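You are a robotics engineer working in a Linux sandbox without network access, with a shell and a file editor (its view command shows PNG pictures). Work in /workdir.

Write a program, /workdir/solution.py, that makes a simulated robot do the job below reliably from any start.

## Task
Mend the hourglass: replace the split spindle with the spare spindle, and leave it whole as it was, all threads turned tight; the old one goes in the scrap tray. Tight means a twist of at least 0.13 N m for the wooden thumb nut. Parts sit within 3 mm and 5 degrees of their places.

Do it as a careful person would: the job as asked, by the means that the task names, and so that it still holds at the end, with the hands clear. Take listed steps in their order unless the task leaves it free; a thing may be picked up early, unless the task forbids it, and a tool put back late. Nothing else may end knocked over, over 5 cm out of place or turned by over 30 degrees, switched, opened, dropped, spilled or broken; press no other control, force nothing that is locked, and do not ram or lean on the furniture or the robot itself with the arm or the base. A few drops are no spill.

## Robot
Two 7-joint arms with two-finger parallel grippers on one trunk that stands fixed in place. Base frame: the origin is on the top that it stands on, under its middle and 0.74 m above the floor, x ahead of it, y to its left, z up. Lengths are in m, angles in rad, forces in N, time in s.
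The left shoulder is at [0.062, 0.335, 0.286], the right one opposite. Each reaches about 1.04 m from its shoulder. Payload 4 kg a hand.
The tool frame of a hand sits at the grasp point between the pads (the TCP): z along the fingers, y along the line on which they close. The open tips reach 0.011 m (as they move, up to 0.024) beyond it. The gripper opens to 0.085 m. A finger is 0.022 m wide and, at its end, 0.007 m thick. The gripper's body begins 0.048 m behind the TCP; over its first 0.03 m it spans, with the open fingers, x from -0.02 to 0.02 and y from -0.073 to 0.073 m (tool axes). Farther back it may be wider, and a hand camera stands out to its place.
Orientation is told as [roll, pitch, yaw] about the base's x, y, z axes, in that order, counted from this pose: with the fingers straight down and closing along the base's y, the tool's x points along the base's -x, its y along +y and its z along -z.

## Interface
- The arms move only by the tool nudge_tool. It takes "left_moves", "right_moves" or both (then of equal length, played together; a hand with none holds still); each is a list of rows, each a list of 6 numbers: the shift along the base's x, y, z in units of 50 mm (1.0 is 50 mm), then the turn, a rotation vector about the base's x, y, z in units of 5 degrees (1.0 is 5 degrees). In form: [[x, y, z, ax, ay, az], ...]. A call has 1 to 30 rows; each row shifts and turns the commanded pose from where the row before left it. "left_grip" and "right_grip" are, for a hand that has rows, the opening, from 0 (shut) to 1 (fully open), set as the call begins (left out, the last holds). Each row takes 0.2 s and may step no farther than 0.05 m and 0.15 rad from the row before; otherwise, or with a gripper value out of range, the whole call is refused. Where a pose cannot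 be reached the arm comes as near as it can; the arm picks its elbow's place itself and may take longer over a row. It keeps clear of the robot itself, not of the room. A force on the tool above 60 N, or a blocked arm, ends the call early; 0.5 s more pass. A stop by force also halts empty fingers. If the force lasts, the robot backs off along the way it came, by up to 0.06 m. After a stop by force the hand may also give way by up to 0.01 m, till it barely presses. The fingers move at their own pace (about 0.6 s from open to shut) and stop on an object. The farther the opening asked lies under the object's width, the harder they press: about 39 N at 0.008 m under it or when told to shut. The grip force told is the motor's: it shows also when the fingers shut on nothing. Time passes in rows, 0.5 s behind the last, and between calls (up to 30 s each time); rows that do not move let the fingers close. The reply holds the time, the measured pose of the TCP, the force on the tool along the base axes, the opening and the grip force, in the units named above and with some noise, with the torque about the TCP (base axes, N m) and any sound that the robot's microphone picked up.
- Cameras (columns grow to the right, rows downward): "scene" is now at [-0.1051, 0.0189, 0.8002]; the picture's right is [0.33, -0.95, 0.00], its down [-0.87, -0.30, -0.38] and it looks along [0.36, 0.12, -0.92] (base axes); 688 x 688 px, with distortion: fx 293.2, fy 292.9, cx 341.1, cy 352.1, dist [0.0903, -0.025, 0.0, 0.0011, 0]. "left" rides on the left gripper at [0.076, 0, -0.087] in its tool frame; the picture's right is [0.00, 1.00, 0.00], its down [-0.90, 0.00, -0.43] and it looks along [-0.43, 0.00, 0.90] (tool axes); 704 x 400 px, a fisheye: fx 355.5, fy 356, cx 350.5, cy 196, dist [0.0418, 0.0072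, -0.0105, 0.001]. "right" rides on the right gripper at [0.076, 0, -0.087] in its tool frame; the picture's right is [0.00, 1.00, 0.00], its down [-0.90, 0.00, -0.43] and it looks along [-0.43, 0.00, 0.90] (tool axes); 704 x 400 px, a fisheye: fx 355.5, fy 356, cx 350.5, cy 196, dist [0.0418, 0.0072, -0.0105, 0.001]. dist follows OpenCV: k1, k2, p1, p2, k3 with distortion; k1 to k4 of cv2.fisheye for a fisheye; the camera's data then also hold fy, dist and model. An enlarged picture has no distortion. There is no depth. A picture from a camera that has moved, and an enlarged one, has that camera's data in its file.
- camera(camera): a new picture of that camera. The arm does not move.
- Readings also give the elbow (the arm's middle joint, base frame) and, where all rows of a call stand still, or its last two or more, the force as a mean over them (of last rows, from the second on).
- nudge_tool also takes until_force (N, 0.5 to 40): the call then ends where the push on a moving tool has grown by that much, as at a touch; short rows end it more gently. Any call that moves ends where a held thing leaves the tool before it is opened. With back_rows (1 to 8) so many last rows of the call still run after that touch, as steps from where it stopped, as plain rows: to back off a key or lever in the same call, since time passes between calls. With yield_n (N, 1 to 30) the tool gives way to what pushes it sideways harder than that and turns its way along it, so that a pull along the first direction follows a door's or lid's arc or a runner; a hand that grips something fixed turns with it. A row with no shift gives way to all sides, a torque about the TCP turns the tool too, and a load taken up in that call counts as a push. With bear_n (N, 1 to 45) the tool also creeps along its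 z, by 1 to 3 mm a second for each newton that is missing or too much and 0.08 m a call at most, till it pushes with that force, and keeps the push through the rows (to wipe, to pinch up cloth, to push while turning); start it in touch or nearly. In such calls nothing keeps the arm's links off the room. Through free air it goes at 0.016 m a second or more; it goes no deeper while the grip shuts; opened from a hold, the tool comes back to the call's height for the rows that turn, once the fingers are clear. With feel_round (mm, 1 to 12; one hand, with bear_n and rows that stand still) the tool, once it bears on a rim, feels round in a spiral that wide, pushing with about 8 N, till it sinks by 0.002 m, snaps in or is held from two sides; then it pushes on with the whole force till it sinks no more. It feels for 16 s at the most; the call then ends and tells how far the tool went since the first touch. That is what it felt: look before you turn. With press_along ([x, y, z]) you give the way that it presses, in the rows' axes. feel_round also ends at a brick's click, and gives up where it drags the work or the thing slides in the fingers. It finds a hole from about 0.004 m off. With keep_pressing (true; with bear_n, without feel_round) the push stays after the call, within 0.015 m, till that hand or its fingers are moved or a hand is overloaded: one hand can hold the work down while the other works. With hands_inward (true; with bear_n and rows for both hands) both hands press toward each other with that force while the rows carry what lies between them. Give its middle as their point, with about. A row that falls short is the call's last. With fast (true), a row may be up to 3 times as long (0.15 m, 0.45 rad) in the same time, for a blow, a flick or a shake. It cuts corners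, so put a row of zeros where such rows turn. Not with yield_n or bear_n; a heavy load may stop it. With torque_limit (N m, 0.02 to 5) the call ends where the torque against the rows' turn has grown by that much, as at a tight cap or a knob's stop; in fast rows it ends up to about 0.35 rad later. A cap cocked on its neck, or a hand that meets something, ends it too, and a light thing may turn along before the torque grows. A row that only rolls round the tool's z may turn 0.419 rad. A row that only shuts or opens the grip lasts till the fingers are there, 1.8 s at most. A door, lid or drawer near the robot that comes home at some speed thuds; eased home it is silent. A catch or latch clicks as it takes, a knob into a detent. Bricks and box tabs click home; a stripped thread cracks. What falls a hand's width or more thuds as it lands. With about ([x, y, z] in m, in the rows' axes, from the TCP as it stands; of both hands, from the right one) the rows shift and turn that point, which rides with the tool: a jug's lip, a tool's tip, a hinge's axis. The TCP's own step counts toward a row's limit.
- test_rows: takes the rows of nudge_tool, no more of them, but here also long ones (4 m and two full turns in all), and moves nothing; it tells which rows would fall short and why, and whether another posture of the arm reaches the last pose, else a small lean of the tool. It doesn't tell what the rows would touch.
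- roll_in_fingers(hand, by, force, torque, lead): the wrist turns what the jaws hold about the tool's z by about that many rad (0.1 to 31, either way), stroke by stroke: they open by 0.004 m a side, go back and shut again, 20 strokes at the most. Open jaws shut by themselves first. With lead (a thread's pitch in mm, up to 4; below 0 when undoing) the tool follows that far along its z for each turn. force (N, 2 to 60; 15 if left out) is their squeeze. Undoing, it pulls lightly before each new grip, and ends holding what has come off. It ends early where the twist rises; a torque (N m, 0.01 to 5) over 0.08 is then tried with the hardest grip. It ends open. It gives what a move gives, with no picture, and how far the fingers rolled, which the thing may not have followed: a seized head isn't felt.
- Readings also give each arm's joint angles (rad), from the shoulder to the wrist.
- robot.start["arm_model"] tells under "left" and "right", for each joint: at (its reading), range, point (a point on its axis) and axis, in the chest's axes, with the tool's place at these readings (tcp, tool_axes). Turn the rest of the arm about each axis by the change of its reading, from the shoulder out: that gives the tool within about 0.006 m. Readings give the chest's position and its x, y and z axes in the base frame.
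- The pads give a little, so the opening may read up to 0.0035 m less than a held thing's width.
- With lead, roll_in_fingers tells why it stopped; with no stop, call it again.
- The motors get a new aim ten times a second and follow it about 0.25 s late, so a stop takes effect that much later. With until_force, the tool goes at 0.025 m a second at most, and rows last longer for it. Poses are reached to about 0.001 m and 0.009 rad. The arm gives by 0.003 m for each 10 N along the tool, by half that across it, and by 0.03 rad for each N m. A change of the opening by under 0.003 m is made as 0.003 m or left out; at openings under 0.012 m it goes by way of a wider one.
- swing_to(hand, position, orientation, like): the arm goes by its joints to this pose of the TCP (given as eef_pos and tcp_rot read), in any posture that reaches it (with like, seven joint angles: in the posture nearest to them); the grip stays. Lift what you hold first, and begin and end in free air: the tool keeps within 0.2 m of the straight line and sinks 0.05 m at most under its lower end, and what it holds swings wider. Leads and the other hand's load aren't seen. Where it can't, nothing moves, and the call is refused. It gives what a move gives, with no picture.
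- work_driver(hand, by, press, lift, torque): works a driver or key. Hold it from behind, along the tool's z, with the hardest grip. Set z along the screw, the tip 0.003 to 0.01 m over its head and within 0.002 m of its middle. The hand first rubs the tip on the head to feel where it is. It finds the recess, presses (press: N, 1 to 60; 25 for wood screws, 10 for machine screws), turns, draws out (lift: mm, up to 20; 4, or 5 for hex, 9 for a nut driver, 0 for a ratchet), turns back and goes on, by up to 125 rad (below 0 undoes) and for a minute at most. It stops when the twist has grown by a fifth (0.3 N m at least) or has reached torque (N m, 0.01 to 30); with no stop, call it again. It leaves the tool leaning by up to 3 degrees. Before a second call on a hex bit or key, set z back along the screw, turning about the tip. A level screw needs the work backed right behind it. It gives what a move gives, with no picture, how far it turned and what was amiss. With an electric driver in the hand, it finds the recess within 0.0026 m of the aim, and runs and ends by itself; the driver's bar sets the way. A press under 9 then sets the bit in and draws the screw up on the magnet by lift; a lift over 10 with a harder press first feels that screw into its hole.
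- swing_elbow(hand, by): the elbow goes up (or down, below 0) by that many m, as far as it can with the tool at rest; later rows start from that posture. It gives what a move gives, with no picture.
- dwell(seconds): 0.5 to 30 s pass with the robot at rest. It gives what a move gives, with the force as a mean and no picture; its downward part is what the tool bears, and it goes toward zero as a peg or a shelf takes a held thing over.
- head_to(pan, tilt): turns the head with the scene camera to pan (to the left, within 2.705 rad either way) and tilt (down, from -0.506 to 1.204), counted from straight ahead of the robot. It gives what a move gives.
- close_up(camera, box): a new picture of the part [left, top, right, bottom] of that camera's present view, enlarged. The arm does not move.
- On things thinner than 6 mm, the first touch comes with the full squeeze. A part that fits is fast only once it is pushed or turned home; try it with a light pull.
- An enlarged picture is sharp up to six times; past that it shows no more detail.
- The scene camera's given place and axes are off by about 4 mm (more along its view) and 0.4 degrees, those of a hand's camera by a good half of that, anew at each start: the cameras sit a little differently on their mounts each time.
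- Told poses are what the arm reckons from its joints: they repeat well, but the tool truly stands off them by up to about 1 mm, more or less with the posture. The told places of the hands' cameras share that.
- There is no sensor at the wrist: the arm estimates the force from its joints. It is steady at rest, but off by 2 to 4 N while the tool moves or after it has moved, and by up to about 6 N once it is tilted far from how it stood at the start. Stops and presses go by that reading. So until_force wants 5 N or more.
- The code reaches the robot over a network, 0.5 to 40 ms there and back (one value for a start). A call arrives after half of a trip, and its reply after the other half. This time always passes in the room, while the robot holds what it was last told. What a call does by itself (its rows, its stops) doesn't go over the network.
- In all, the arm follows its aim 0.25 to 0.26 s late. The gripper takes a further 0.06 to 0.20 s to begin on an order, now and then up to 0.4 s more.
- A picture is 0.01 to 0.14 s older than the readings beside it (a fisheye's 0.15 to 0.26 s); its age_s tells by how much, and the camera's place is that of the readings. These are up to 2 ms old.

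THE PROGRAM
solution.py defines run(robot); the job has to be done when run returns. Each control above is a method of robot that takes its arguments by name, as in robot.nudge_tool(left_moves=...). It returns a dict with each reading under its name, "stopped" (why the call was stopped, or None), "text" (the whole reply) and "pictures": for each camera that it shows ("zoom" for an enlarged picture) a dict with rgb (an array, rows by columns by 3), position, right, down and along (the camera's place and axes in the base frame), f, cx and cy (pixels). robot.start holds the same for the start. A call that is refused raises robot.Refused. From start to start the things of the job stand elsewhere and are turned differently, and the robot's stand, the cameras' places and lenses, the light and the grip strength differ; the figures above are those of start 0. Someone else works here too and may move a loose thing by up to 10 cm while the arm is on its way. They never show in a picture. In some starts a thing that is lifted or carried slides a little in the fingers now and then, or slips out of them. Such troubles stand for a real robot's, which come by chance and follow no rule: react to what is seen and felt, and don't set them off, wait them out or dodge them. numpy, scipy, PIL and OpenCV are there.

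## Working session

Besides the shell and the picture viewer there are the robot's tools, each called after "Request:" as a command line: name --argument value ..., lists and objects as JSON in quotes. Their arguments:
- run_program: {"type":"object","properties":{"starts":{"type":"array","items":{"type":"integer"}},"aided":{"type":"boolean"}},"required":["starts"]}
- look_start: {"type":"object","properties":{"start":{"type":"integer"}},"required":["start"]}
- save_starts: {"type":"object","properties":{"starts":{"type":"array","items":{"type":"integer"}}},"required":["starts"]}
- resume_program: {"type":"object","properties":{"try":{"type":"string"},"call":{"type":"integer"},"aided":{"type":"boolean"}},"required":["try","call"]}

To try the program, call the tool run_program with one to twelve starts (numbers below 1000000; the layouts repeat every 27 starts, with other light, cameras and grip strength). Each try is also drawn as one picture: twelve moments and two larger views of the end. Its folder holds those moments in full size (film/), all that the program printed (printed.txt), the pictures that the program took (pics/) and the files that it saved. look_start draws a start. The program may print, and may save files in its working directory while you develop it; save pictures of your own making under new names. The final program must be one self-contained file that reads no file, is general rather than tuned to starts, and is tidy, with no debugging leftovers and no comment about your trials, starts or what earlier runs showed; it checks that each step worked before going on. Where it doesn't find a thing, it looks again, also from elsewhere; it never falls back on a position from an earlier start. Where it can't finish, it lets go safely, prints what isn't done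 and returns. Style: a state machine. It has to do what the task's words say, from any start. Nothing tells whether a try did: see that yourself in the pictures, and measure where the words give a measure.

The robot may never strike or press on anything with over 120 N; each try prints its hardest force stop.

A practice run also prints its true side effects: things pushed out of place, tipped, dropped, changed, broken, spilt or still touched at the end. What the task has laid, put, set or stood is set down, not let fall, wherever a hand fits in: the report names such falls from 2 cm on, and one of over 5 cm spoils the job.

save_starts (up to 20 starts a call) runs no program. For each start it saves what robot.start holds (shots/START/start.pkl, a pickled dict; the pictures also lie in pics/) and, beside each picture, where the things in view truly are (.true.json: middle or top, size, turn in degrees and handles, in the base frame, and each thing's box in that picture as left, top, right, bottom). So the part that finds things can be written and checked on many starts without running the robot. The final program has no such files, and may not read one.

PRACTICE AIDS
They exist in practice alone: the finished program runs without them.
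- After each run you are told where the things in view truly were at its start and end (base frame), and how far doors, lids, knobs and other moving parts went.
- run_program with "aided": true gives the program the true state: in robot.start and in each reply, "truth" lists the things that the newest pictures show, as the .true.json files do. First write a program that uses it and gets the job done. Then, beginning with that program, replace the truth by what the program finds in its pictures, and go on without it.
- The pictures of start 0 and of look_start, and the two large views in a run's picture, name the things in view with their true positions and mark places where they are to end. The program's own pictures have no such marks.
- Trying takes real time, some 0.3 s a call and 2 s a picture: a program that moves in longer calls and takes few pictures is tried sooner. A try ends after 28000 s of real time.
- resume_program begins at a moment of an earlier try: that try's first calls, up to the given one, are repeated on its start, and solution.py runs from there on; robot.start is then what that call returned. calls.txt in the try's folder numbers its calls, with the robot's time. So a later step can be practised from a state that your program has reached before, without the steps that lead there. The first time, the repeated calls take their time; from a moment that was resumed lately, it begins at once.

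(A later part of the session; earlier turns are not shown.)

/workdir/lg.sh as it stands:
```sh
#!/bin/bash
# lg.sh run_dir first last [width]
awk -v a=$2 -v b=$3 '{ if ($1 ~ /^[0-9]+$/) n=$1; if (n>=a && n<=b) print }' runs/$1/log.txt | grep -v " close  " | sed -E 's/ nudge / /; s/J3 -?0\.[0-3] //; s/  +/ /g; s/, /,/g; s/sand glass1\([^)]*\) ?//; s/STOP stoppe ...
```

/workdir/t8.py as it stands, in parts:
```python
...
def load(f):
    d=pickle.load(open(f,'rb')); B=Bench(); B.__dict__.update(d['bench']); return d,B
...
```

Request:
run_program --starts '[97,57,127,131,112,126,114,109]' --aided true

```text
start 97: the program ran to its end; ended at 1055 s after 367 calls; force stops 0; side effects: none; picture: runs/020_start97/film.png
truly, at the start (base frame, m): hourglass base middle [0.197, -0.016, 0.086], turned 65.0 degrees; sand glass middle [0.197, -0.016, 0.087], turned 65.0 degrees; cherry spindle middle [0.193, 0.031, 0.087], turned 65.0 degrees; cherry spindle middle [0.158, -0.043, 0.087], turned 65.0 degrees; spare spindle middle [0.102, -0.14, 0.068], turned 90.0 degrees; hourglass top middle [0.197, -0.016, 0.162], turned 65.0 degrees; wooden thumb nut middle [0.193, 0.031, 0.173], turned 65.0 degrees; wooden thumb nut middle [0.158, -0.043, 0.173], turned 65.0 degrees; wooden thumb nut middle [0.24, -0.036, 0.173], turned 65.0 degrees; split spindle middle [0.24, -0.036, 0.087], turned 65.0 degrees; scrap tray top [0.092, 0.21, 0.004], turned 180.0 degrees
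truly, at the end (base frame, m): hourglass base middle [0.198, -0.018, 0.086], turned 64.0 degrees; sand glass middle [0.198, -0.018, 0.087], turned 64.0 degrees; cherry spindle middle [0.194, 0.029, 0.087], turned 65.0 degrees; cherry spindle middle [0.159, -0.044, 0.087], turned 64.0 degrees; spare spindle middle [0.24, -0.039, 0.087], turned 95.0 degrees; hourglass top middle [0.231, -0.333, 0.016], turned 89.0 degrees; wooden thumb nut middle [0.234, 0.114, 0.011], turned -80.0 degrees; wooden thumb nut middle [0.03, -0.102, 0.011], turned 128.0 degrees; wooden thumb nut middle [0.258, -0.15, 0.011], turned -110.0 degrees; split spindle middle [0.103, 0.207, 0.011], turned 90.0 degrees; scrap tray top [0.089, 0.21, 0.004], turned 180.0 degrees
Could not put the top back: the top is not where it was.
Could not put the top back: it found no way there; nothing moved.
Could not put the top back: it found no way there; nothing moved.
Could not put the top back: it found no way there; nothing moved.
Could not put the top back: it found no way there; nothing moved.
Could not put the top back: it found no way there; nothing moved.
Could not put the top back: it found no way there; nothing moved.
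Not done: put the top back; set a nut on its rod; set a nut on its rod; set a nut on its rod; screw a nut tight; screw a nut tight; screw a nut tight; turn the hourglass back to how it stood; check the hourglass.
end t1055 w2458 n367

start 57: the program ran to its end; ended at 1809 s after 628 calls; force stops 0; side effects: none; picture: runs/020_start57/film.png
truly, at the start (base frame, m): hourglass base middle [0.177, -0.008, 0.086], turned -122.0 degrees; sand glass middle [0.177, -0.008, 0.087], turned -122.0 degrees; cherry spindle middle [0.175, -0.055, 0.087], turned -122.0 degrees; cherry spindle middle [0.218, 0.014, 0.087], turned -122.0 degrees; spare spindle middle [0.098, 0.14, 0.068], turned -90.0 degrees; hourglass top middle [0.177, -0.008, 0.162], turned -122.0 degrees; wooden thumb nut middle [0.175, -0.055, 0.173], turned -122.0 degrees; wooden thumb nut middle [0.218, 0.014, 0.173], turned -122.0 degrees; wooden thumb nut middle [0.137, 0.017, 0.173], turned -122.0 degrees; split spindle middle [0.137, 0.017, 0.087], turned -122.0 degrees; scrap tray top [0.108, -0.21, 0.004], turned 0.0 degrees; hourglass leaflet middle [0.397, -0.102, 0.133], turned -84.0 degrees
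truly, at the end (base frame, m): hourglass base middle [0.177, -0.009, 0.086], turned -121.0 degrees; sand glass middle [0.177, -0.009, 0.087], turned -120.0 degrees; cherry spindle middle [0.176, -0.056, 0.087], turned -107.0 degrees; cherry spindle middle [0.218, 0.014, 0.087], turned -121.0 degrees; spare spindle middle [0.137, 0.015, 0.087], turned 95.0 degrees; hourglass top middle [0.177, -0.009, 0.162], turned -121.0 degrees; wooden thumb nut middle [0.176, -0.056, 0.173], turned -96.0 degrees; wooden thumb nut middle [0.218, 0.014, 0.173], turned 60.0 degrees; wooden thumb nut middle [0.137, 0.015, 0.173], turned -96.0 degrees; split spindle middle [0.122, -0.206, 0.011], turned 90.0 degrees; scrap tray top [0.106, -0.21, 0.004], turned 0.0 degrees
The hourglass is mended.
end t1809 w4438 n628

start 127: the program ran to its end; ended at 1820 s after 610 calls; force stops 0; side effects: none; picture: runs/020_start127/film.png
truly, at the start (base frame, m): hourglass base middle [0.172, -0.041, 0.086], turned 84.0 degrees; sand glass middle [0.172, -0.041, 0.087], turned 84.0 degrees; cherry spindle middle [0.153, 0.002, 0.087], turned 84.0 degrees; cherry spindle middle [0.145, -0.079, 0.087], turned 84.0 degrees; spare spindle middle [0.052, -0.19, 0.068], turned 90.0 degrees; hourglass top middle [0.172, -0.041, 0.162], turned 84.0 degrees; wooden thumb nut middle [0.153, 0.002, 0.173], turned 84.0 degrees; wooden thumb nut middle [0.145, -0.079, 0.173], turned 84.0 degrees; wooden thumb nut middle [0.219, -0.045, 0.173], turned 84.0 degrees; split spindle middle [0.219, -0.045, 0.087], turned 84.0 degrees; scrap tray top [0.042, 0.16, 0.004], turned 180.0 degrees
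truly, at the end (base frame, m): hourglass base middle [0.172, -0.04, 0.086], turned 86.0 degrees; sand glass middle [0.172, -0.04, 0.087], turned 86.0 degrees; cherry spindle middle [0.151, 0.003, 0.087], turned 86.0 degrees; cherry spindle middle [0.146, -0.079, 0.087], turned 88.0 degrees; spare spindle middle [0.218, -0.043, 0.087], turned -129.0 degrees; hourglass top middle [0.171, -0.04, 0.162], turned 86.0 degrees; wooden thumb nut middle [0.151, 0.003, 0.173], turned 96.0 degrees; wooden thumb nut middle [0.145, -0.079, 0.173], turned -65.0 degrees; wooden thumb nut middle [0.219, -0.043, 0.173], turned 49.0 degrees; split spindle middle [0.052, 0.164, 0.011], turned -90.0 degrees; scrap tray top [0.039, 0.16, 0.004], turned 180.0 degrees
Could not put the top back: the left arm was stopped (stopped in row 4 (left hand): the held thing left the tool; the commanded pose is now the measured one).
The hourglass is mended.
end t1820 w4378 n610

start 131: the program ran to its end; ended at 1793 s after 582 calls; force stops 0; side effects: none; picture: runs/020_start131/film.png
truly, at the start (base frame, m): hourglass base middle [0.082, -0.147, 0.086], turned 67.0 degrees; sand glass middle [0.082, -0.147, 0.087], turned 67.0 degrees; cherry spindle middle [0.076, -0.1, 0.087], turned 67.0 degrees; cherry spindle middle [0.044, -0.175, 0.087], turned 67.0 degrees; spare spindle middle [0.152, -0.24, 0.068], turned 90.0 degrees; hourglass top middle [0.082, -0.147, 0.162], turned 67.0 degrees; wooden thumb nut middle [0.076, -0.1, 0.173], turned 67.0 degrees; wooden thumb nut middle [0.044, -0.175, 0.173], turned 67.0 degrees; wooden thumb nut middle [0.125, -0.165, 0.173], turned 67.0 degrees; split spindle middle [0.125, -0.165, 0.087], turned 67.0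 degrees; scrap tray top [0.185, 0.033, 0.004], turned 153.0 degrees; pale segment middle [0.257, -0.51, 0.011], turned 172.0 degrees; pale segment middle [0.187, -0.51, 0.011], turned 173.0 degrees; red segment middle [0.257, -0.58, 0.011], turned 175.0 degrees
truly, at the end (base frame, m): hourglass base middle [0.085, -0.141, 0.086], turned 67.0 degrees; sand glass middle [0.085, -0.141, 0.087], turned 67.0 degrees; cherry spindle middle [0.08, -0.094, 0.087], turned 66.0 degrees; cherry spindle middle [0.048, -0.169, 0.087], turned 72.0 degrees; spare spindle middle [0.129, -0.159, 0.087], turned -102.0 degrees; hourglass top middle [0.086, -0.141, 0.162], turned 67.0 degrees; wooden thumb nut middle [0.08, -0.094, 0.173], turned 92.0 degrees; wooden thumb nut middle [0.048, -0.169, 0.173], turned 34.0 degrees; wooden thumb nut middle [0.129, -0.159, 0.173], turned -101.0 degrees; split spindle middle [0.193, 0.027, 0.011], turned -117.0 degrees; scrap tray top [0.182, 0.035, 0.004], turned 153.0 degrees
The hourglass is mended.
end t1793 w4326 n582

start 112: the program ran to its end; ended at 1689 s after 557 calls; force stops 0; side effects: none; picture: runs/020_start112/film.png
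truly, at the start (base frame, m): hourglass base middle [0.148, 0.014, 0.086], turned -120.0 degrees; sand glass middle [0.148, 0.014, 0.087], turned -120.0 degrees; cherry spindle middle [0.148, -0.033, 0.087], turned -120.0 degrees; cherry spindle middle [0.188, 0.038, 0.087], turned -120.0 degrees; spare spindle middle [0.048, 0.19, 0.068], turned -90.0 degrees; hourglass top middle [0.148, 0.014, 0.162], turned -120.0 degrees; wooden thumb nut middle [0.148, -0.033, 0.173], turned -120.0 degrees; wooden thumb nut middle [0.188, 0.038, 0.173], turned -120.0 degrees; wooden thumb nut middle [0.107, 0.037, 0.173], turned -120.0 degrees; split spindle middle [0.107, 0.037, 0.087], turned -120.0 degrees; scrap tray top [0.058, -0.16, 0.004], turned 0.0 degrees; hourglass leaflet middle [0.368, -0.178, 0.133], turned -88.0 degrees
truly, at the end (base frame, m): hourglass base middle [0.147, 0.013, 0.086], turned -121.0 degrees; sand glass middle [0.147, 0.013, 0.087], turned -121.0 degrees; cherry spindle middle [0.146, -0.034, 0.087], turned -115.0 degrees; cherry spindle middle [0.188, 0.036, 0.087], turned -121.0 degrees; spare spindle middle [0.107, 0.038, 0.087], turned 90.0 degrees; hourglass top middle [0.147, 0.014, 0.162], turned -121.0 degrees; wooden thumb nut middle [0.146, -0.034, 0.173], turned -4.0 degrees; wooden thumb nut middle [0.188, 0.036, 0.173], turned 44.0 degrees; wooden thumb nut middle [0.107, 0.038, 0.173], turned -165.0 degrees; split spindle middle [0.067, -0.156, 0.011], turned -90.0 degrees; scrap tray top [0.048, -0.161, 0.004], turned 0.0 degrees; hourglass leaflet middle [0.368, -0.178, 0.133], turned -88.0 degrees
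The hourglass is mended.
end t1689 w4228 n557

start 126: the program ran to its end; ended at 600 s after 205 calls; force stops 0; side effects: pressed on wally- with the arm or base; picture: runs/020_start126/film.png
truly, at the start (base frame, m): hourglass base middle [0.056, -0.148, 0.086], turned 121.0 degrees; sand glass middle [0.056, -0.148, 0.087], turned 121.0 degrees; cherry spindle middle [0.015, -0.126, 0.087], turned 121.0 degrees; cherry spindle middle [0.057, -0.195, 0.087], turned 121.0 degrees; spare spindle middle [0.152, -0.14, 0.068], turned 90.0 degrees; hourglass top middle [0.056, -0.148, 0.162], turned 121.0 degrees; wooden thumb nut middle [0.015, -0.126, 0.173], turned 121.0 degrees; wooden thumb nut middle [0.057, -0.195, 0.173], turned 121.0 degrees; wooden thumb nut middle [0.096, -0.124, 0.173], turned 121.0 degrees; split spindle middle [0.096, -0.124, 0.087], turned 121.0 degrees; scrap tray top [0.194, 0.045, 0.004], turned 148.0 degrees; red segment middle [0.257, -0.48, 0.011], turned 175.0 degrees; pale segment middle [0.257, -0.41, 0.011], turned 172.0 degrees; pale segment middle [0.257, -0.55, 0.011], turned -157.0 degrees
truly, at the end (base frame, m): hourglass base middle [0.057, -0.149, 0.086], turned -106.0 degrees; sand glass middle [0.057, -0.149, 0.087], turned -106.0 degrees; cherry spindle middle [0.068, -0.194, 0.087], turned -106.0 degrees; cherry spindle middle [0.09, -0.116, 0.087], turned -107.0 degrees; spare spindle middle [0.152, -0.14, 0.068], turned 90.0 degrees; hourglass top middle [0.057, -0.149, 0.163], turned -106.0 degrees; wooden thumb nut middle [0.21, -0.065, 0.011], turned -9.0 degrees; wooden thumb nut middle [0.09, -0.116, 0.173], turned -106.0 degrees; wooden thumb nut middle [0.137, -0.041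, 0.011], turned -50.0 degrees; split spindle middle [0.011, -0.136, 0.087], turned -106.0 degrees; scrap tray top [0.194, 0.045, 0.004], turned 148.0 degrees; pale segment middle [0.257, -0.41, 0.011], turned 172.0 degrees
Could not steady the hourglass: the left hand does not reach its place.
Could not find the things: it found no way there; nothing moved.
Could not find the things: it found no way there; nothing moved.
Could not find the things: it found no way there; nothing moved.
Could not find the things: it found no way there; nothing moved.
Could not find the things: the right arm was stopped (stopped (right hand): the arm was blocked (forearm on something outside); the commanded pose is now the measured one).
Could not steady the hourglass: the left hand does not reach its place.
Not done: take a nut off; take the top off; take the split spindle off; lay the split spindle in the tray; fit the spare spindle; put the top back; set a nut on its rod; set a nut on its rod; set a nut on its rod; screw a nut tight; screw a nut tight; screw a nut tight; turn the hourglass back to how it stood; check the hourglass.
end t600 w1825 n205

start 114: the program ran to its end; ended at 872 s after 283 calls; force stops 0; side effects: hourglass top on the floor; hourglass nut on the floor; hourglass nut on the floor; picture: runs/020_start114/film.png
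truly, at the start (base frame, m): hourglass base middle [0.205, -0.22, 0.086], turned 45.0 degrees; sand glass middle [0.205, -0.22, 0.087], turned 45.0 degrees; cherry spindle middle [0.217, -0.175, 0.087], turned 45.0 degrees; cherry spindle middle [0.16, -0.232, 0.087], turned 45.0 degrees; spare spindle middle [0.102, -0.19, 0.068], turned 90.0 degrees; hourglass top middle [0.205, -0.22, 0.162], turned 45.0 degrees; wooden thumb nut middle [0.217, -0.175, 0.173], turned 45.0 degrees; wooden thumb nut middle [0.16, -0.232, 0.173], turned 45.0 degrees; wooden thumb nut middle [0.238, -0.253, 0.173], turned 45.0 degrees; split spindle middle [0.238, -0.253, 0.087], turned 45.0 degrees; scrap tray top [0.187, -0.02, 0.004], turned -95.0 degrees; scrap tray middle [0.187, -0.02, 0.015], turned -95.0 degrees; red segment middle [0.207, -0.53, 0.011], turned 175.0 degrees; pale segment middle [0.207, -0.6, 0.011], turned -157.0 degrees; pale segment middle [0.207, -0.46, 0.011], turned 172.0 degrees
truly, at the end (base frame, m): hourglass base middle [0.206, -0.218, 0.086], turned -74.0 degrees; sand glass middle [0.206, -0.218, 0.087], turned -73.0 degrees; cherry spindle middle [0.24, -0.251, 0.087], turned -76.0 degrees; cherry spindle middle [0.217, -0.173, 0.087], turned -74.0 degrees; spare spindle middle [0.102, -0.19, 0.068], turned 90.0 degrees; hourglass top middle [0.391, -0.067, -0.724], turned -68.0 degrees; wooden thumb nut middle [0.226, -0.027, -0.729], turned 119.0 degrees; wooden thumb nut middle [0.525, 0.021, -0.729], turned 48.0 degrees; wooden thumb nut middle [0.054, -0.114, 0.011], turned -68.0 degrees; split spindle middle [0.161, -0.232, 0.087], turned -74.0 degrees; scrap tray top [0.187, -0.02, 0.004], turned -95.0 degrees
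Could not take a nut off: the nut is not where it was.
Could not take a nut off: no ground is felt under the part.
Could not withdraw the hands: no ground is felt under the part.
Could not withdraw the hands: no ground is felt under the part.
Could not withdraw the hands: no ground is felt under the part.
Could not withdraw the hands: no ground is felt under the part.
Could not take the top off: no ground is felt under the part.
Not done: take the split spindle off; lay the split spindle in the tray; fit the spare spindle; put the top back; set a nut on its rod; set a nut on its rod; set a nut on its rod; screw a nut tight; screw a nut tight; screw a nut tight; turn the hourglass back to how it stood; check the hourglass.
end t872 w2357 n283

start 109: the program ran to its end; ended at 1805 s after 608 calls; force stops 0; side effects: none; picture: runs/020_start109/film.png
truly, at the start (base frame, m): hourglass base middle [0.169, 0.033, 0.086], turned -106.0 degrees; sand glass middle [0.169, 0.033, 0.087], turned -106.0 degrees; cherry spindle middle [0.18, -0.013, 0.087], turned -106.0 degrees; cherry spindle middle [0.202, 0.065, 0.087], turned -106.0 degrees; spare spindle middle [0.098, 0.14, 0.068], turned -90.0 degrees; hourglass top middle [0.169, 0.033, 0.162], turned -106.0 degrees; wooden thumb nut middle [0.18, -0.013, 0.173], turned -106.0 degrees; wooden thumb nut middle [0.202, 0.065, 0.173], turned -106.0 degrees; wooden thumb nut middle [0.123, 0.045, 0.173], turned -106.0 degrees; split spindle middle [0.123, 0.045, 0.087], turned -106.0 degrees; scrap tray top [0.108, -0.21, 0.004], turned 0.0 degrees; hourglass leaflet middle [0.418, -0.086, 0.133], turned -75.0 degrees
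truly, at the end (base frame, m): hourglass base middle [0.168, 0.03, 0.086], turned -105.0 degrees; sand glass middle [0.168, 0.03, 0.087], turned -105.0 degrees; cherry spindle middle [0.18, -0.015, 0.087], turned -108.0 degrees; cherry spindle middle [0.201, 0.064, 0.087], turned -104.0 degrees; spare spindle middle [0.123, 0.042, 0.087], turned -179.0 degrees; hourglass top middle [0.168, 0.031, 0.162], turned -105.0 degrees; wooden thumb nut middle [0.18, -0.015, 0.173], turned -52.0 degrees; wooden thumb nut middle [0.201, 0.064, 0.173], turned 3.0 degrees; wooden thumb nut middle [0.123, 0.042, 0.173], turned -151.0 degrees; split spindle middle [0.12, -0.21, 0.011], turned 73.0 degrees; scrap tray top [0.106, -0.209, 0.004], turned 0.0 degrees
Could not set a nut on its rod: the nut is not where it was.
The hourglass is mended.
end t1805 w4363 n608
```

```bash
cd /workdir
grep -n '!!\|==\|REFUSED' runs/020_start114/log.txt | cut -c1-150 | head -40; ./lg.sh 020_start114 1 6 200; python3 - <<'E'
import pickle,glob
for f in sorted(glob.glob('/workdir/runs/020_start114/shot*.pkl')):
    s=pickle.load(open(f,'rb'))
    if s['cam']=='scene': print(f,s['tag'])
E
```

```text
1:== survey 0 t0
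10:== calibrate 5 t18
49:== steady 35 t86
62:== unscrew 44 t112
107:!! unscrew the nut is not where it was
108:== recover 82 t262
111:== let_go 84 t265
117:== survey 89 t290
145:== steady 108 t335
167:== steady 122 t360
181:== unscrew 132 t384
247:== unscrew 192 t556
283:!! unscrew no ground is felt under the part
284:== recover 224 t710
288:!! recover no ground is felt under the part
289:== recover 227 t718
293:!! recover no ground is felt under the part
294:== recover 230 t726
298:!! recover no ground is felt under the part
299:== recover 233 t734
303:!! recover no ground is felt under the part
304:== recover 236 t742
310:== let_go 241 t754
316:== survey 246 t779
350:== lift_top 265 t824
366:!! lift_top no ground is felt under the part
367:== give_up 276 t854
368:== recover 276 t854
1 swing r n0 [329.5,-400.3,450.4] r[-91.4] F[1.2,0.2,-1.1] Tz-0.01 g85.1/0 | base1(205,-220,86 y45 t0) cherry1(217,-175,87 y45 t0) cherry2(160,-232,87 y45 t0) spare1(102,-190,68 y90 t0) top1(205,-220,
2 swing l n0 [329.5,399.7,449.7] r[91.2] F[0.9,-2.2,0.3] Tz-0.02 g85.1/0
3 head_
4 camer
 ~ find_hourglass 0.49 [206.0,-226.0,-802.9]
 ~ find_tray 0.99 [188.5,-27.5,1466.1]
 ~ find_spare 0.61 [102.0,-194.0]
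== calibrate 5 t18
6 swing l n0 [205.5,-226.1,349.8] r[50.5] F[0.8,1.1,0.4] Tz-0.04 g85.1/0 | pale segment1(207,-460,11 y172 t0) pale segment2(137,-460,11 y173 t0)
/workdir/runs/020_start114/shot005.pkl survey
/workdir/runs/020_start114/shot092.pkl survey
/workdir/runs/020_start114/shot095.pkl survey
/workdir/runs/020_start114/shot098.pkl survey
/workdir/runs/020_start114/shot249.pkl survey
/workdir/runs/020_start114/shot252.pkl survey
/workdir/runs/020_start114/shot255.pkl survey
```

```bash
cd /workdir; wc -l src/*; ls runs | tail -20
```

```text
   49 src/a_head.py
  107 src/b_view.py
  144 src/c_find.py
  166 src/d_fit.py
  242 src/e_space.py
  264 src/f_plan.py
  210 src/g_arm.py
  681 src/h_job.py
 1863 total
018_start103
018_start104
018_start105
018_start107
018_start84
018_start85
018_start87
018_start93
018_start97
018_start99
019_start103
019_start105
020_start109
020_start112
020_start114
020_start126
020_start127
020_start131
020_start57
020_start97
```

```bash
cd /workdir; cat src/a_head* src/b_view* src/c_find*
```

```text
import enum
import itertools

import cv2
import numpy as np
from scipy.spatial.transform import Rotation

TAU = 2 * np.pi
UP = np.array([0.0, 0.0, 1.0])
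SIDE = {"left": 1, "right": -1}

# The sizes of the things, and heights over the table (m).
ROD_CIRCLE = 0.047
ROD_TOP = 0.171
PLATE_RADIUS = 0.0622
PLATE_TOP = 0.162
PLATE_THICKNESS = 0.015
NUT_MIDDLE = 0.173
SPINDLE_TOP = 0.147
SPARE_TOP = 0.128
TRAY_SIZE = (0.17, 0.10, 0.03)
SPINDLE_LENGTH = 0.12
THREAD_PITCH = 0.0008
THREAD_TURNS = 6.2


def wrap(angle, period=TAU):
    return (angle + period / 2) % period - period / 2


def heading(angle):
    return np.array([np.cos(angle), np.sin(angle), 0.0])


def bearing(vector):
    return np.arctan2(vector[1], vector[0])


def at(place, z):
    return np.array([place[0], place[1], z])


def turn(vector):
    return Rotation.from_rotvec(vector).as_matrix()


def rod_places(pose, z):
    """The three rods of an hourglass whose pose is (x, y, bearing of the first rod)."""
    return [at(pose, z) + ROD_CIRCLE * heading(pose[2] + k * TAU / 3) for k in range(3)]


# ---------------------------------------------------------------- pictures

class View:
    """An enlarged, undistorted picture with its camera. mount corrects the camera's told place."""

    def __init__(self, picture, mount=np.zeros(6)):
        self.rgb = cv2.GaussianBlur(picture["rgb"].astype(np.float32), (0, 0), 1.0)
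        self.told_place = np.array(picture["position"], float)
        self.told_axes = Rotation.from_matrix(
            np.array([picture["right"], picture["down"], picture["along"]], float).T).as_matrix()
        self.focal = picture["f"]
        self.centre = np.array([picture["cx"], picture["cy"]])
        self.correct(mount)

    def correct(self, mount):
        self.place = self.told_place + self.told_axes @ mount[:3]
        self.axes = self.told_axes @ turn(mount[3:])

    def project(self, points):
        local = (np.asarray(points) - self.place) @ self.axes
        return self.centre + self.focal * local[..., :2] / np.maximum(local[..., 2:], 1e-3)

    def on_level(self, pixels, z):
        """Where the rays through these pixels meet the level z."""
        flat = (np.asarray(pixels, float) - self.centre) / self.focal
        rays = np.concatenate([flat, np.ones_like(flat[..., :1])], -1) @ self.axes.T
        return self.place + rays * (z - self.place[2]) / np.minimum(rays[..., 2:], -1e-3)

    def shows(self, pixels):
        height, width = self.rgb.shape[:2]
        return ((pixels > 1) & (pixels < [width - 2, height - 2])).all(-1)

    def sample(self, pixels, image=None):
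        pixels = np.asarray(pixels, np.float32)
        return cv2.remap(self.rgb if image is None else image, pixels[..., 0], pixels[..., 1],
                         cv2.INTER_LINEAR, borderMode=cv2.BORDER_REPLICATE)


class Chart:
    """A square grid in the base frame, onto which a picture is laid at a chosen level."""

    def __init__(self, middle, half, step):
        self.step = step
        self.origin = np.array(middle[:2]) - half
        ticks = np.arange(int(2 * half / step) + 1) * step
        self.xy = self.origin + np.stack(np.meshgrid(ticks, ticks, indexing="ij"), -1)

    def lay(self, view, z, image=None):
        pixels = view.project(np.dstack([self.xy, np.full(self.xy.shape[:2], z)]))
        return view.sample(pixels, image) * (view.shows(pixels) if np.ndim(image) == 2
                                             else view.shows(pixels)[..., None])

    def mean(self, values, radius, inner=0.0):
        """The mean of values over a disc or ring round each cell."""
        reach = int(radius / self.step) + 1
        distance = np.hypot(*np.mgrid[-reach:reach + 1, -reach:reach + 1]) * self.step
        kernel = ((distance <= radius) & (distance >= inner)).astype(np.float32)
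        return cv2.filter2D(values.astype(np.float32), -1, kernel / kernel.sum())

    def shifted(self, values, offset):
        """What lies at this offset from each cell."""
        move = np.float32([[1, 0, -offset[1] / self.step], [0, 1, -offset[0] / self.step]])
        return cv2.warpAffine(values, move, values.shape[::-1])

    def peak(self, values):
        cell = np.unravel_index(np.argmax(values), values.shape)
        return self.xy[cell], cell

    def nearest_peak(self, values, near):
        """The best place and its value, where values count the less the farther they lie from a place."""
        values = values - np.linalg.norm(self.xy - near[:2], axis=2)
        place, cell = self.peak(values)
        return place, values[cell]


def tints(rgb, grey):
    """Red over green, green over blue and brightness, as logarithms, against the table's colour."""
    level = np.log((rgb + 6) / (grey + 6))
    return level[..., 0] - level[..., 1], level[..., 1] - level[..., 2], level[..., 1]


def ramp(values, low, high):
    return np.clip((values - low) / (high - low), 0, 1).astype(np.float32)


def cherry(rgb, grey):
    """How much each pixel looks like the orange wood of the nuts and the sound spindles."""
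    red, yellow, _ = tints(rgb, grey)
    return ramp(red, 0.15, 0.4) * ramp(yellow, 0.15, 0.45)


def brass(rgb, grey):
    red, yellow, _ = tints(rgb, grey)
    return ramp(yellow - red, 0.3, 0.6) * ramp(yellow, 0.4, 0.7)


def table_colour(view, middle=(0.08, 0.0), half=0.22):
    """The commonest colour on the table's level round a place."""
    colours = Chart(middle, half, 0.006).lay(view, 0.0).reshape(-1, 3)
    colours = colours[colours.min(1) > 20]
    levels = np.log(colours)
    features = np.column_stack([levels[:, 0] - levels[:, 1], levels[:, 1] - levels[:, 2], levels[:, 1] / 4])
    probes = features[::max(1, len(features) // 200)]
    near = np.linalg.norm(features[None] - probes[:, None], axis=2) < 0.05
    return np.median(colours[near[np.argmax(near.sum(1))]], axis=0)


def nut_marks(view, grey, chart, foot):
    """How well each cell looks like the place of a nut that stands at this height."""
    wood = chart.lay(view, foot + 0.013, cherry(view.rgb, grey))
    return chart.mean(wood, 0.0095) - chart.mean(wood, 0.018, 0.013)


def rod_marks(view, grey, chart):
    """How well each cell looks like the place of a bare rod's end."""
    metal = brass(view.rgb, grey)
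    shaft = np.mean([chart.lay(view, ROD_TOP - depth, metal) for depth in (0.002, 0.007)], axis=0)
    return chart.mean(shaft, 0.0025) - chart.mean(shaft, 0.009, 0.006) \
        - 0.5 * chart.mean(chart.lay(view, ROD_TOP + 0.01, metal), 0.0025)


def find_hourglass(view, grey, guess, half, step, nuts=(0, 1, 2)):
    """The pose of the hourglass from these nuts and the other rods' ends, and how well they show (0 to 1)."""
    chart = Chart(guess, half, step)
    nut_map, rod_map = nut_marks(view, grey, chart, PLATE_TOP), rod_marks(view, grey, chart)
    best = (0.0, np.array(guess))
    for angle in guess[2] + np.radians(np.arange(-60, 60, 2.0)):
        three = np.array([chart.shifted(nut_map if k in nuts else rod_map, rod)
                          for k, rod in enumerate(rod_places((0, 0, angle), 0))])
        score = np.sqrt(np.maximum(three.min(0), 0) * np.maximum(three.mean(0), 0))
        place, cell = chart.peak(score)
        if score[cell] > best[0]:
            best = (score[cell], np.array([*place, angle]))
    return best[1], best[0]


def oblong(length, width, angle, step):
    """A turned rectangle as an averaging kernel."""
    reach = int(np.hypot(length, width) / 2 / step) + 1
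    x, y = np.mgrid[-reach:reach + 1, -reach:reach + 1] * step
    along, across = x * np.cos(angle) + y * np.sin(angle), y * np.cos(angle) - x * np.sin(angle)
    kernel = ramp(length / 2 - abs(along), -step / 2, step / 2) * ramp(width / 2 - abs(across), -step / 2, step / 2)
    return kernel / kernel.sum()


def find_tray(view, grey, middle, half):
    """The tray's pose (x, y, bearing of its length) and the share of it that shows."""
    red, yellow, _ = tints(view.rgb, grey)
    chart = Chart(middle, half, 0.003)
    paint = chart.lay(view, TRAY_SIZE[2], ramp(red - yellow, 0.25, 0.4))
    best = (0.0, None)
    for angle in np.radians(np.arange(0, 180, 3)):
        score = cv2.filter2D(paint, -1, oblong(*TRAY_SIZE[:2], angle, chart.step), borderType=cv2.BORDER_CONSTANT)
        _, cell = chart.peak(score)
        if score[cell] > best[0]:
            best = (score[cell], np.array([*chart.xy[score > 0.995 * score[cell]].mean(0), angle]))
    return best[1], best[0]


def find_spare(view, grey, middle, half, step):
    """Where an upright cherry spindle stands in a yellow block, and how well that shows."""
    red, yellow, bright = tints(view.rgb, grey)
    chart = Chart(middle, half, step)
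    block = ramp(yellow - red, 0.04, 0.12) * ramp(yellow, 0.18, 0.28) * ramp(bright, -0.6, -0.3)
    wood = ramp(red, 0.15, 0.3) * ramp(yellow, 0.08, 0.2) * ramp(red - yellow, -0.12, -0.04) \
        * ramp(yellow - red, -0.45, -0.3)
    heights = np.linspace(0.03, SPARE_TOP - 0.004, 12)
    shaft = np.mean([chart.lay(view, z, wood) for z in heights], axis=0)
    slim = chart.mean(shaft, 0.004) - chart.mean(shaft, 0.016, 0.011)
    score = np.maximum(slim, 0) * np.sqrt(np.clip(chart.mean(chart.lay(view, 0.02, block), 0.04), 0, 0.3) / 0.3)
    place, cell = chart.peak(score)
    return place, score[cell]


def find_printed_sheets(view, grey):
    """Outlines, on the table's level, of the printed sheets that stand about."""
    light = view.rgb[..., 1]
    paper = cv2.morphologyEx(light, cv2.MORPH_CLOSE, np.ones((9, 9), np.uint8))
    red, yellow, _ = tints(cv2.dilate(view.rgb, np.ones((9, 9), np.uint8)), grey)
    marks = ((paper > 1.15 * grey[1]) & (light < 0.8 * paper) & (np.hypot(red, yellow) < 0.17)).astype(np.uint8)
    dense = cv2.blur(marks.astype(np.float32), (61, 61)) > 0.025
    count, labels = cv2.connectedComponents(cv2.dilate(dense.astype(np.uint8), np.ones((25, 25), np.uint8)))
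    sheets = []
    for label in range(1, count):
        rows, columns = np.nonzero((labels == label) & (marks > 0))
        if len(rows) > 300:
            printed = np.zeros_like(marks)
            cv2.fillConvexPoly(printed, cv2.convexHull(np.column_stack([columns, rows])), 1)
            near = cv2.distanceTransform(1 - printed, cv2.DIST_L2, 3) < 60
            _, patches = cv2.connectedComponents((near & (light > 1.15 * grey[1])).astype(np.uint8))
            same_sheet = np.setdiff1d(patches[printed > 0], [0])
            rows, columns = np.nonzero(np.isin(patches, same_sheet) | (printed > 0))
            hull = cv2.convexHull(np.column_stack([columns, rows]))[:, 0]
            sheets.append(view.on_level(hull, 0.0)[:, :2])
    return sheets


def find_bare_table(view, grey, chart):
    """For each cell of the chart, how far the bare table reaches round it."""
    red, yellow, bright = tints(cv2.GaussianBlur(view.rgb, (0, 0), 1.2), grey)
    steep = np.hypot(*np.gradient(bright)) > 0.035
    plain = (np.hypot(red, yellow) < 0.07) & (bright > -0.8) & (bright < 0.3) & ~steep
    bare = (chart.lay(view, 0.0, plain.astype(np.float32)) > 0.5).astype(np.uint8)
    count, labels, stats, _ = cv2.connectedComponentsWithStats(1 - bare)
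    bare[(stats[:, cv2.CC_STAT_AREA] * chart.step ** 2 < 0.008 ** 2)[labels]] = 1
    level = chart.lay(view, 0.0, bright)
    rise = chart.shifted(level, (0.006, 0)) - chart.shifted(level, (-0.006, 0))
    bare[abs(np.median(rise, axis=1)) > 0.18] = 0
    count, labels = cv2.connectedComponents(cv2.erode(bare, np.ones((3, 3), np.uint8)), connectivity=4)
    under_robot = labels[np.linalg.norm(chart.xy, axis=2) < 0.13]
    keep = [label for label in range(1, count) if (under_robot == label).sum() * chart.step ** 2 > 0.03 ** 2]
    table = np.pad(np.isin(labels, keep), 1).astype(np.uint8)
    return cv2.distanceTransform(table, cv2.DIST_L2, 5)[1:-1, 1:-1] * chart.step


def find_split(view, grey, pose):
    """Which spindle is the grey one, and by how much the next is warmer in colour."""
    red, yellow, _ = tints(view.rgb, grey)
    rim = np.array([0.0058 * heading(angle) for angle in np.arange(24) * TAU / 24])
    warmth = [np.median(view.sample(view.project(head + rim)[None], red)) for head in rod_places(pose, SPINDLE_TOP)]
    return int(np.argmin(warmth)), np.diff(np.sort(warmth))[0]


def find_lying_top(view, grey, near, glass):
    """Where a dark brown disc of the top's size lies on the table, and how well that shows."""
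    red, _, _ = tints(view.rgb, grey)
    chart = Chart(near, 0.2, 0.002)
    wood = chart.lay(view, PLATE_THICKNESS, ramp(red, 0.04, 0.12) * ramp(-red, -0.6, -0.45))
    score = chart.mean(wood, PLATE_RADIUS - 0.004) - chart.mean(wood, PLATE_RADIUS + 0.014, PLATE_RADIUS + 0.006)
    score[np.linalg.norm(chart.xy - glass[:2], axis=2) < 1.8 * PLATE_RADIUS] = -1
    return chart.nearest_peak(score, near)


def find_lying_nut(view, grey, near, others):
    """Where a nut stands on the table, and how well that shows. others lists (place, radius, height) to leave out."""
    chart = Chart(near, 0.3, 0.0015)
    score = nut_marks(view, grey, chart, 0.0)
    for place, radius, height in others:
        for shadow in view.on_level(view.project([at(place, z) for z in np.linspace(0, height, 8)]), 0.013):
            score[np.linalg.norm(chart.xy - shadow[:2], axis=2) < radius] = -1
    return chart.nearest_peak(score, near)


def tray_filling(view, grey, tray):
    """The share of the tray's floor that something covers."""
    red, yellow, _ = tints(view.rgb, grey)
    chart = Chart(tray, 0.1, 0.002)
    other = chart.lay(view, 0.01, ramp(yellow - red, -0.3, -0.2))
    return cv2.filter2D(other, -1, oblong(0.14, 0.08, tray[2], chart.step))[50, 50]
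```

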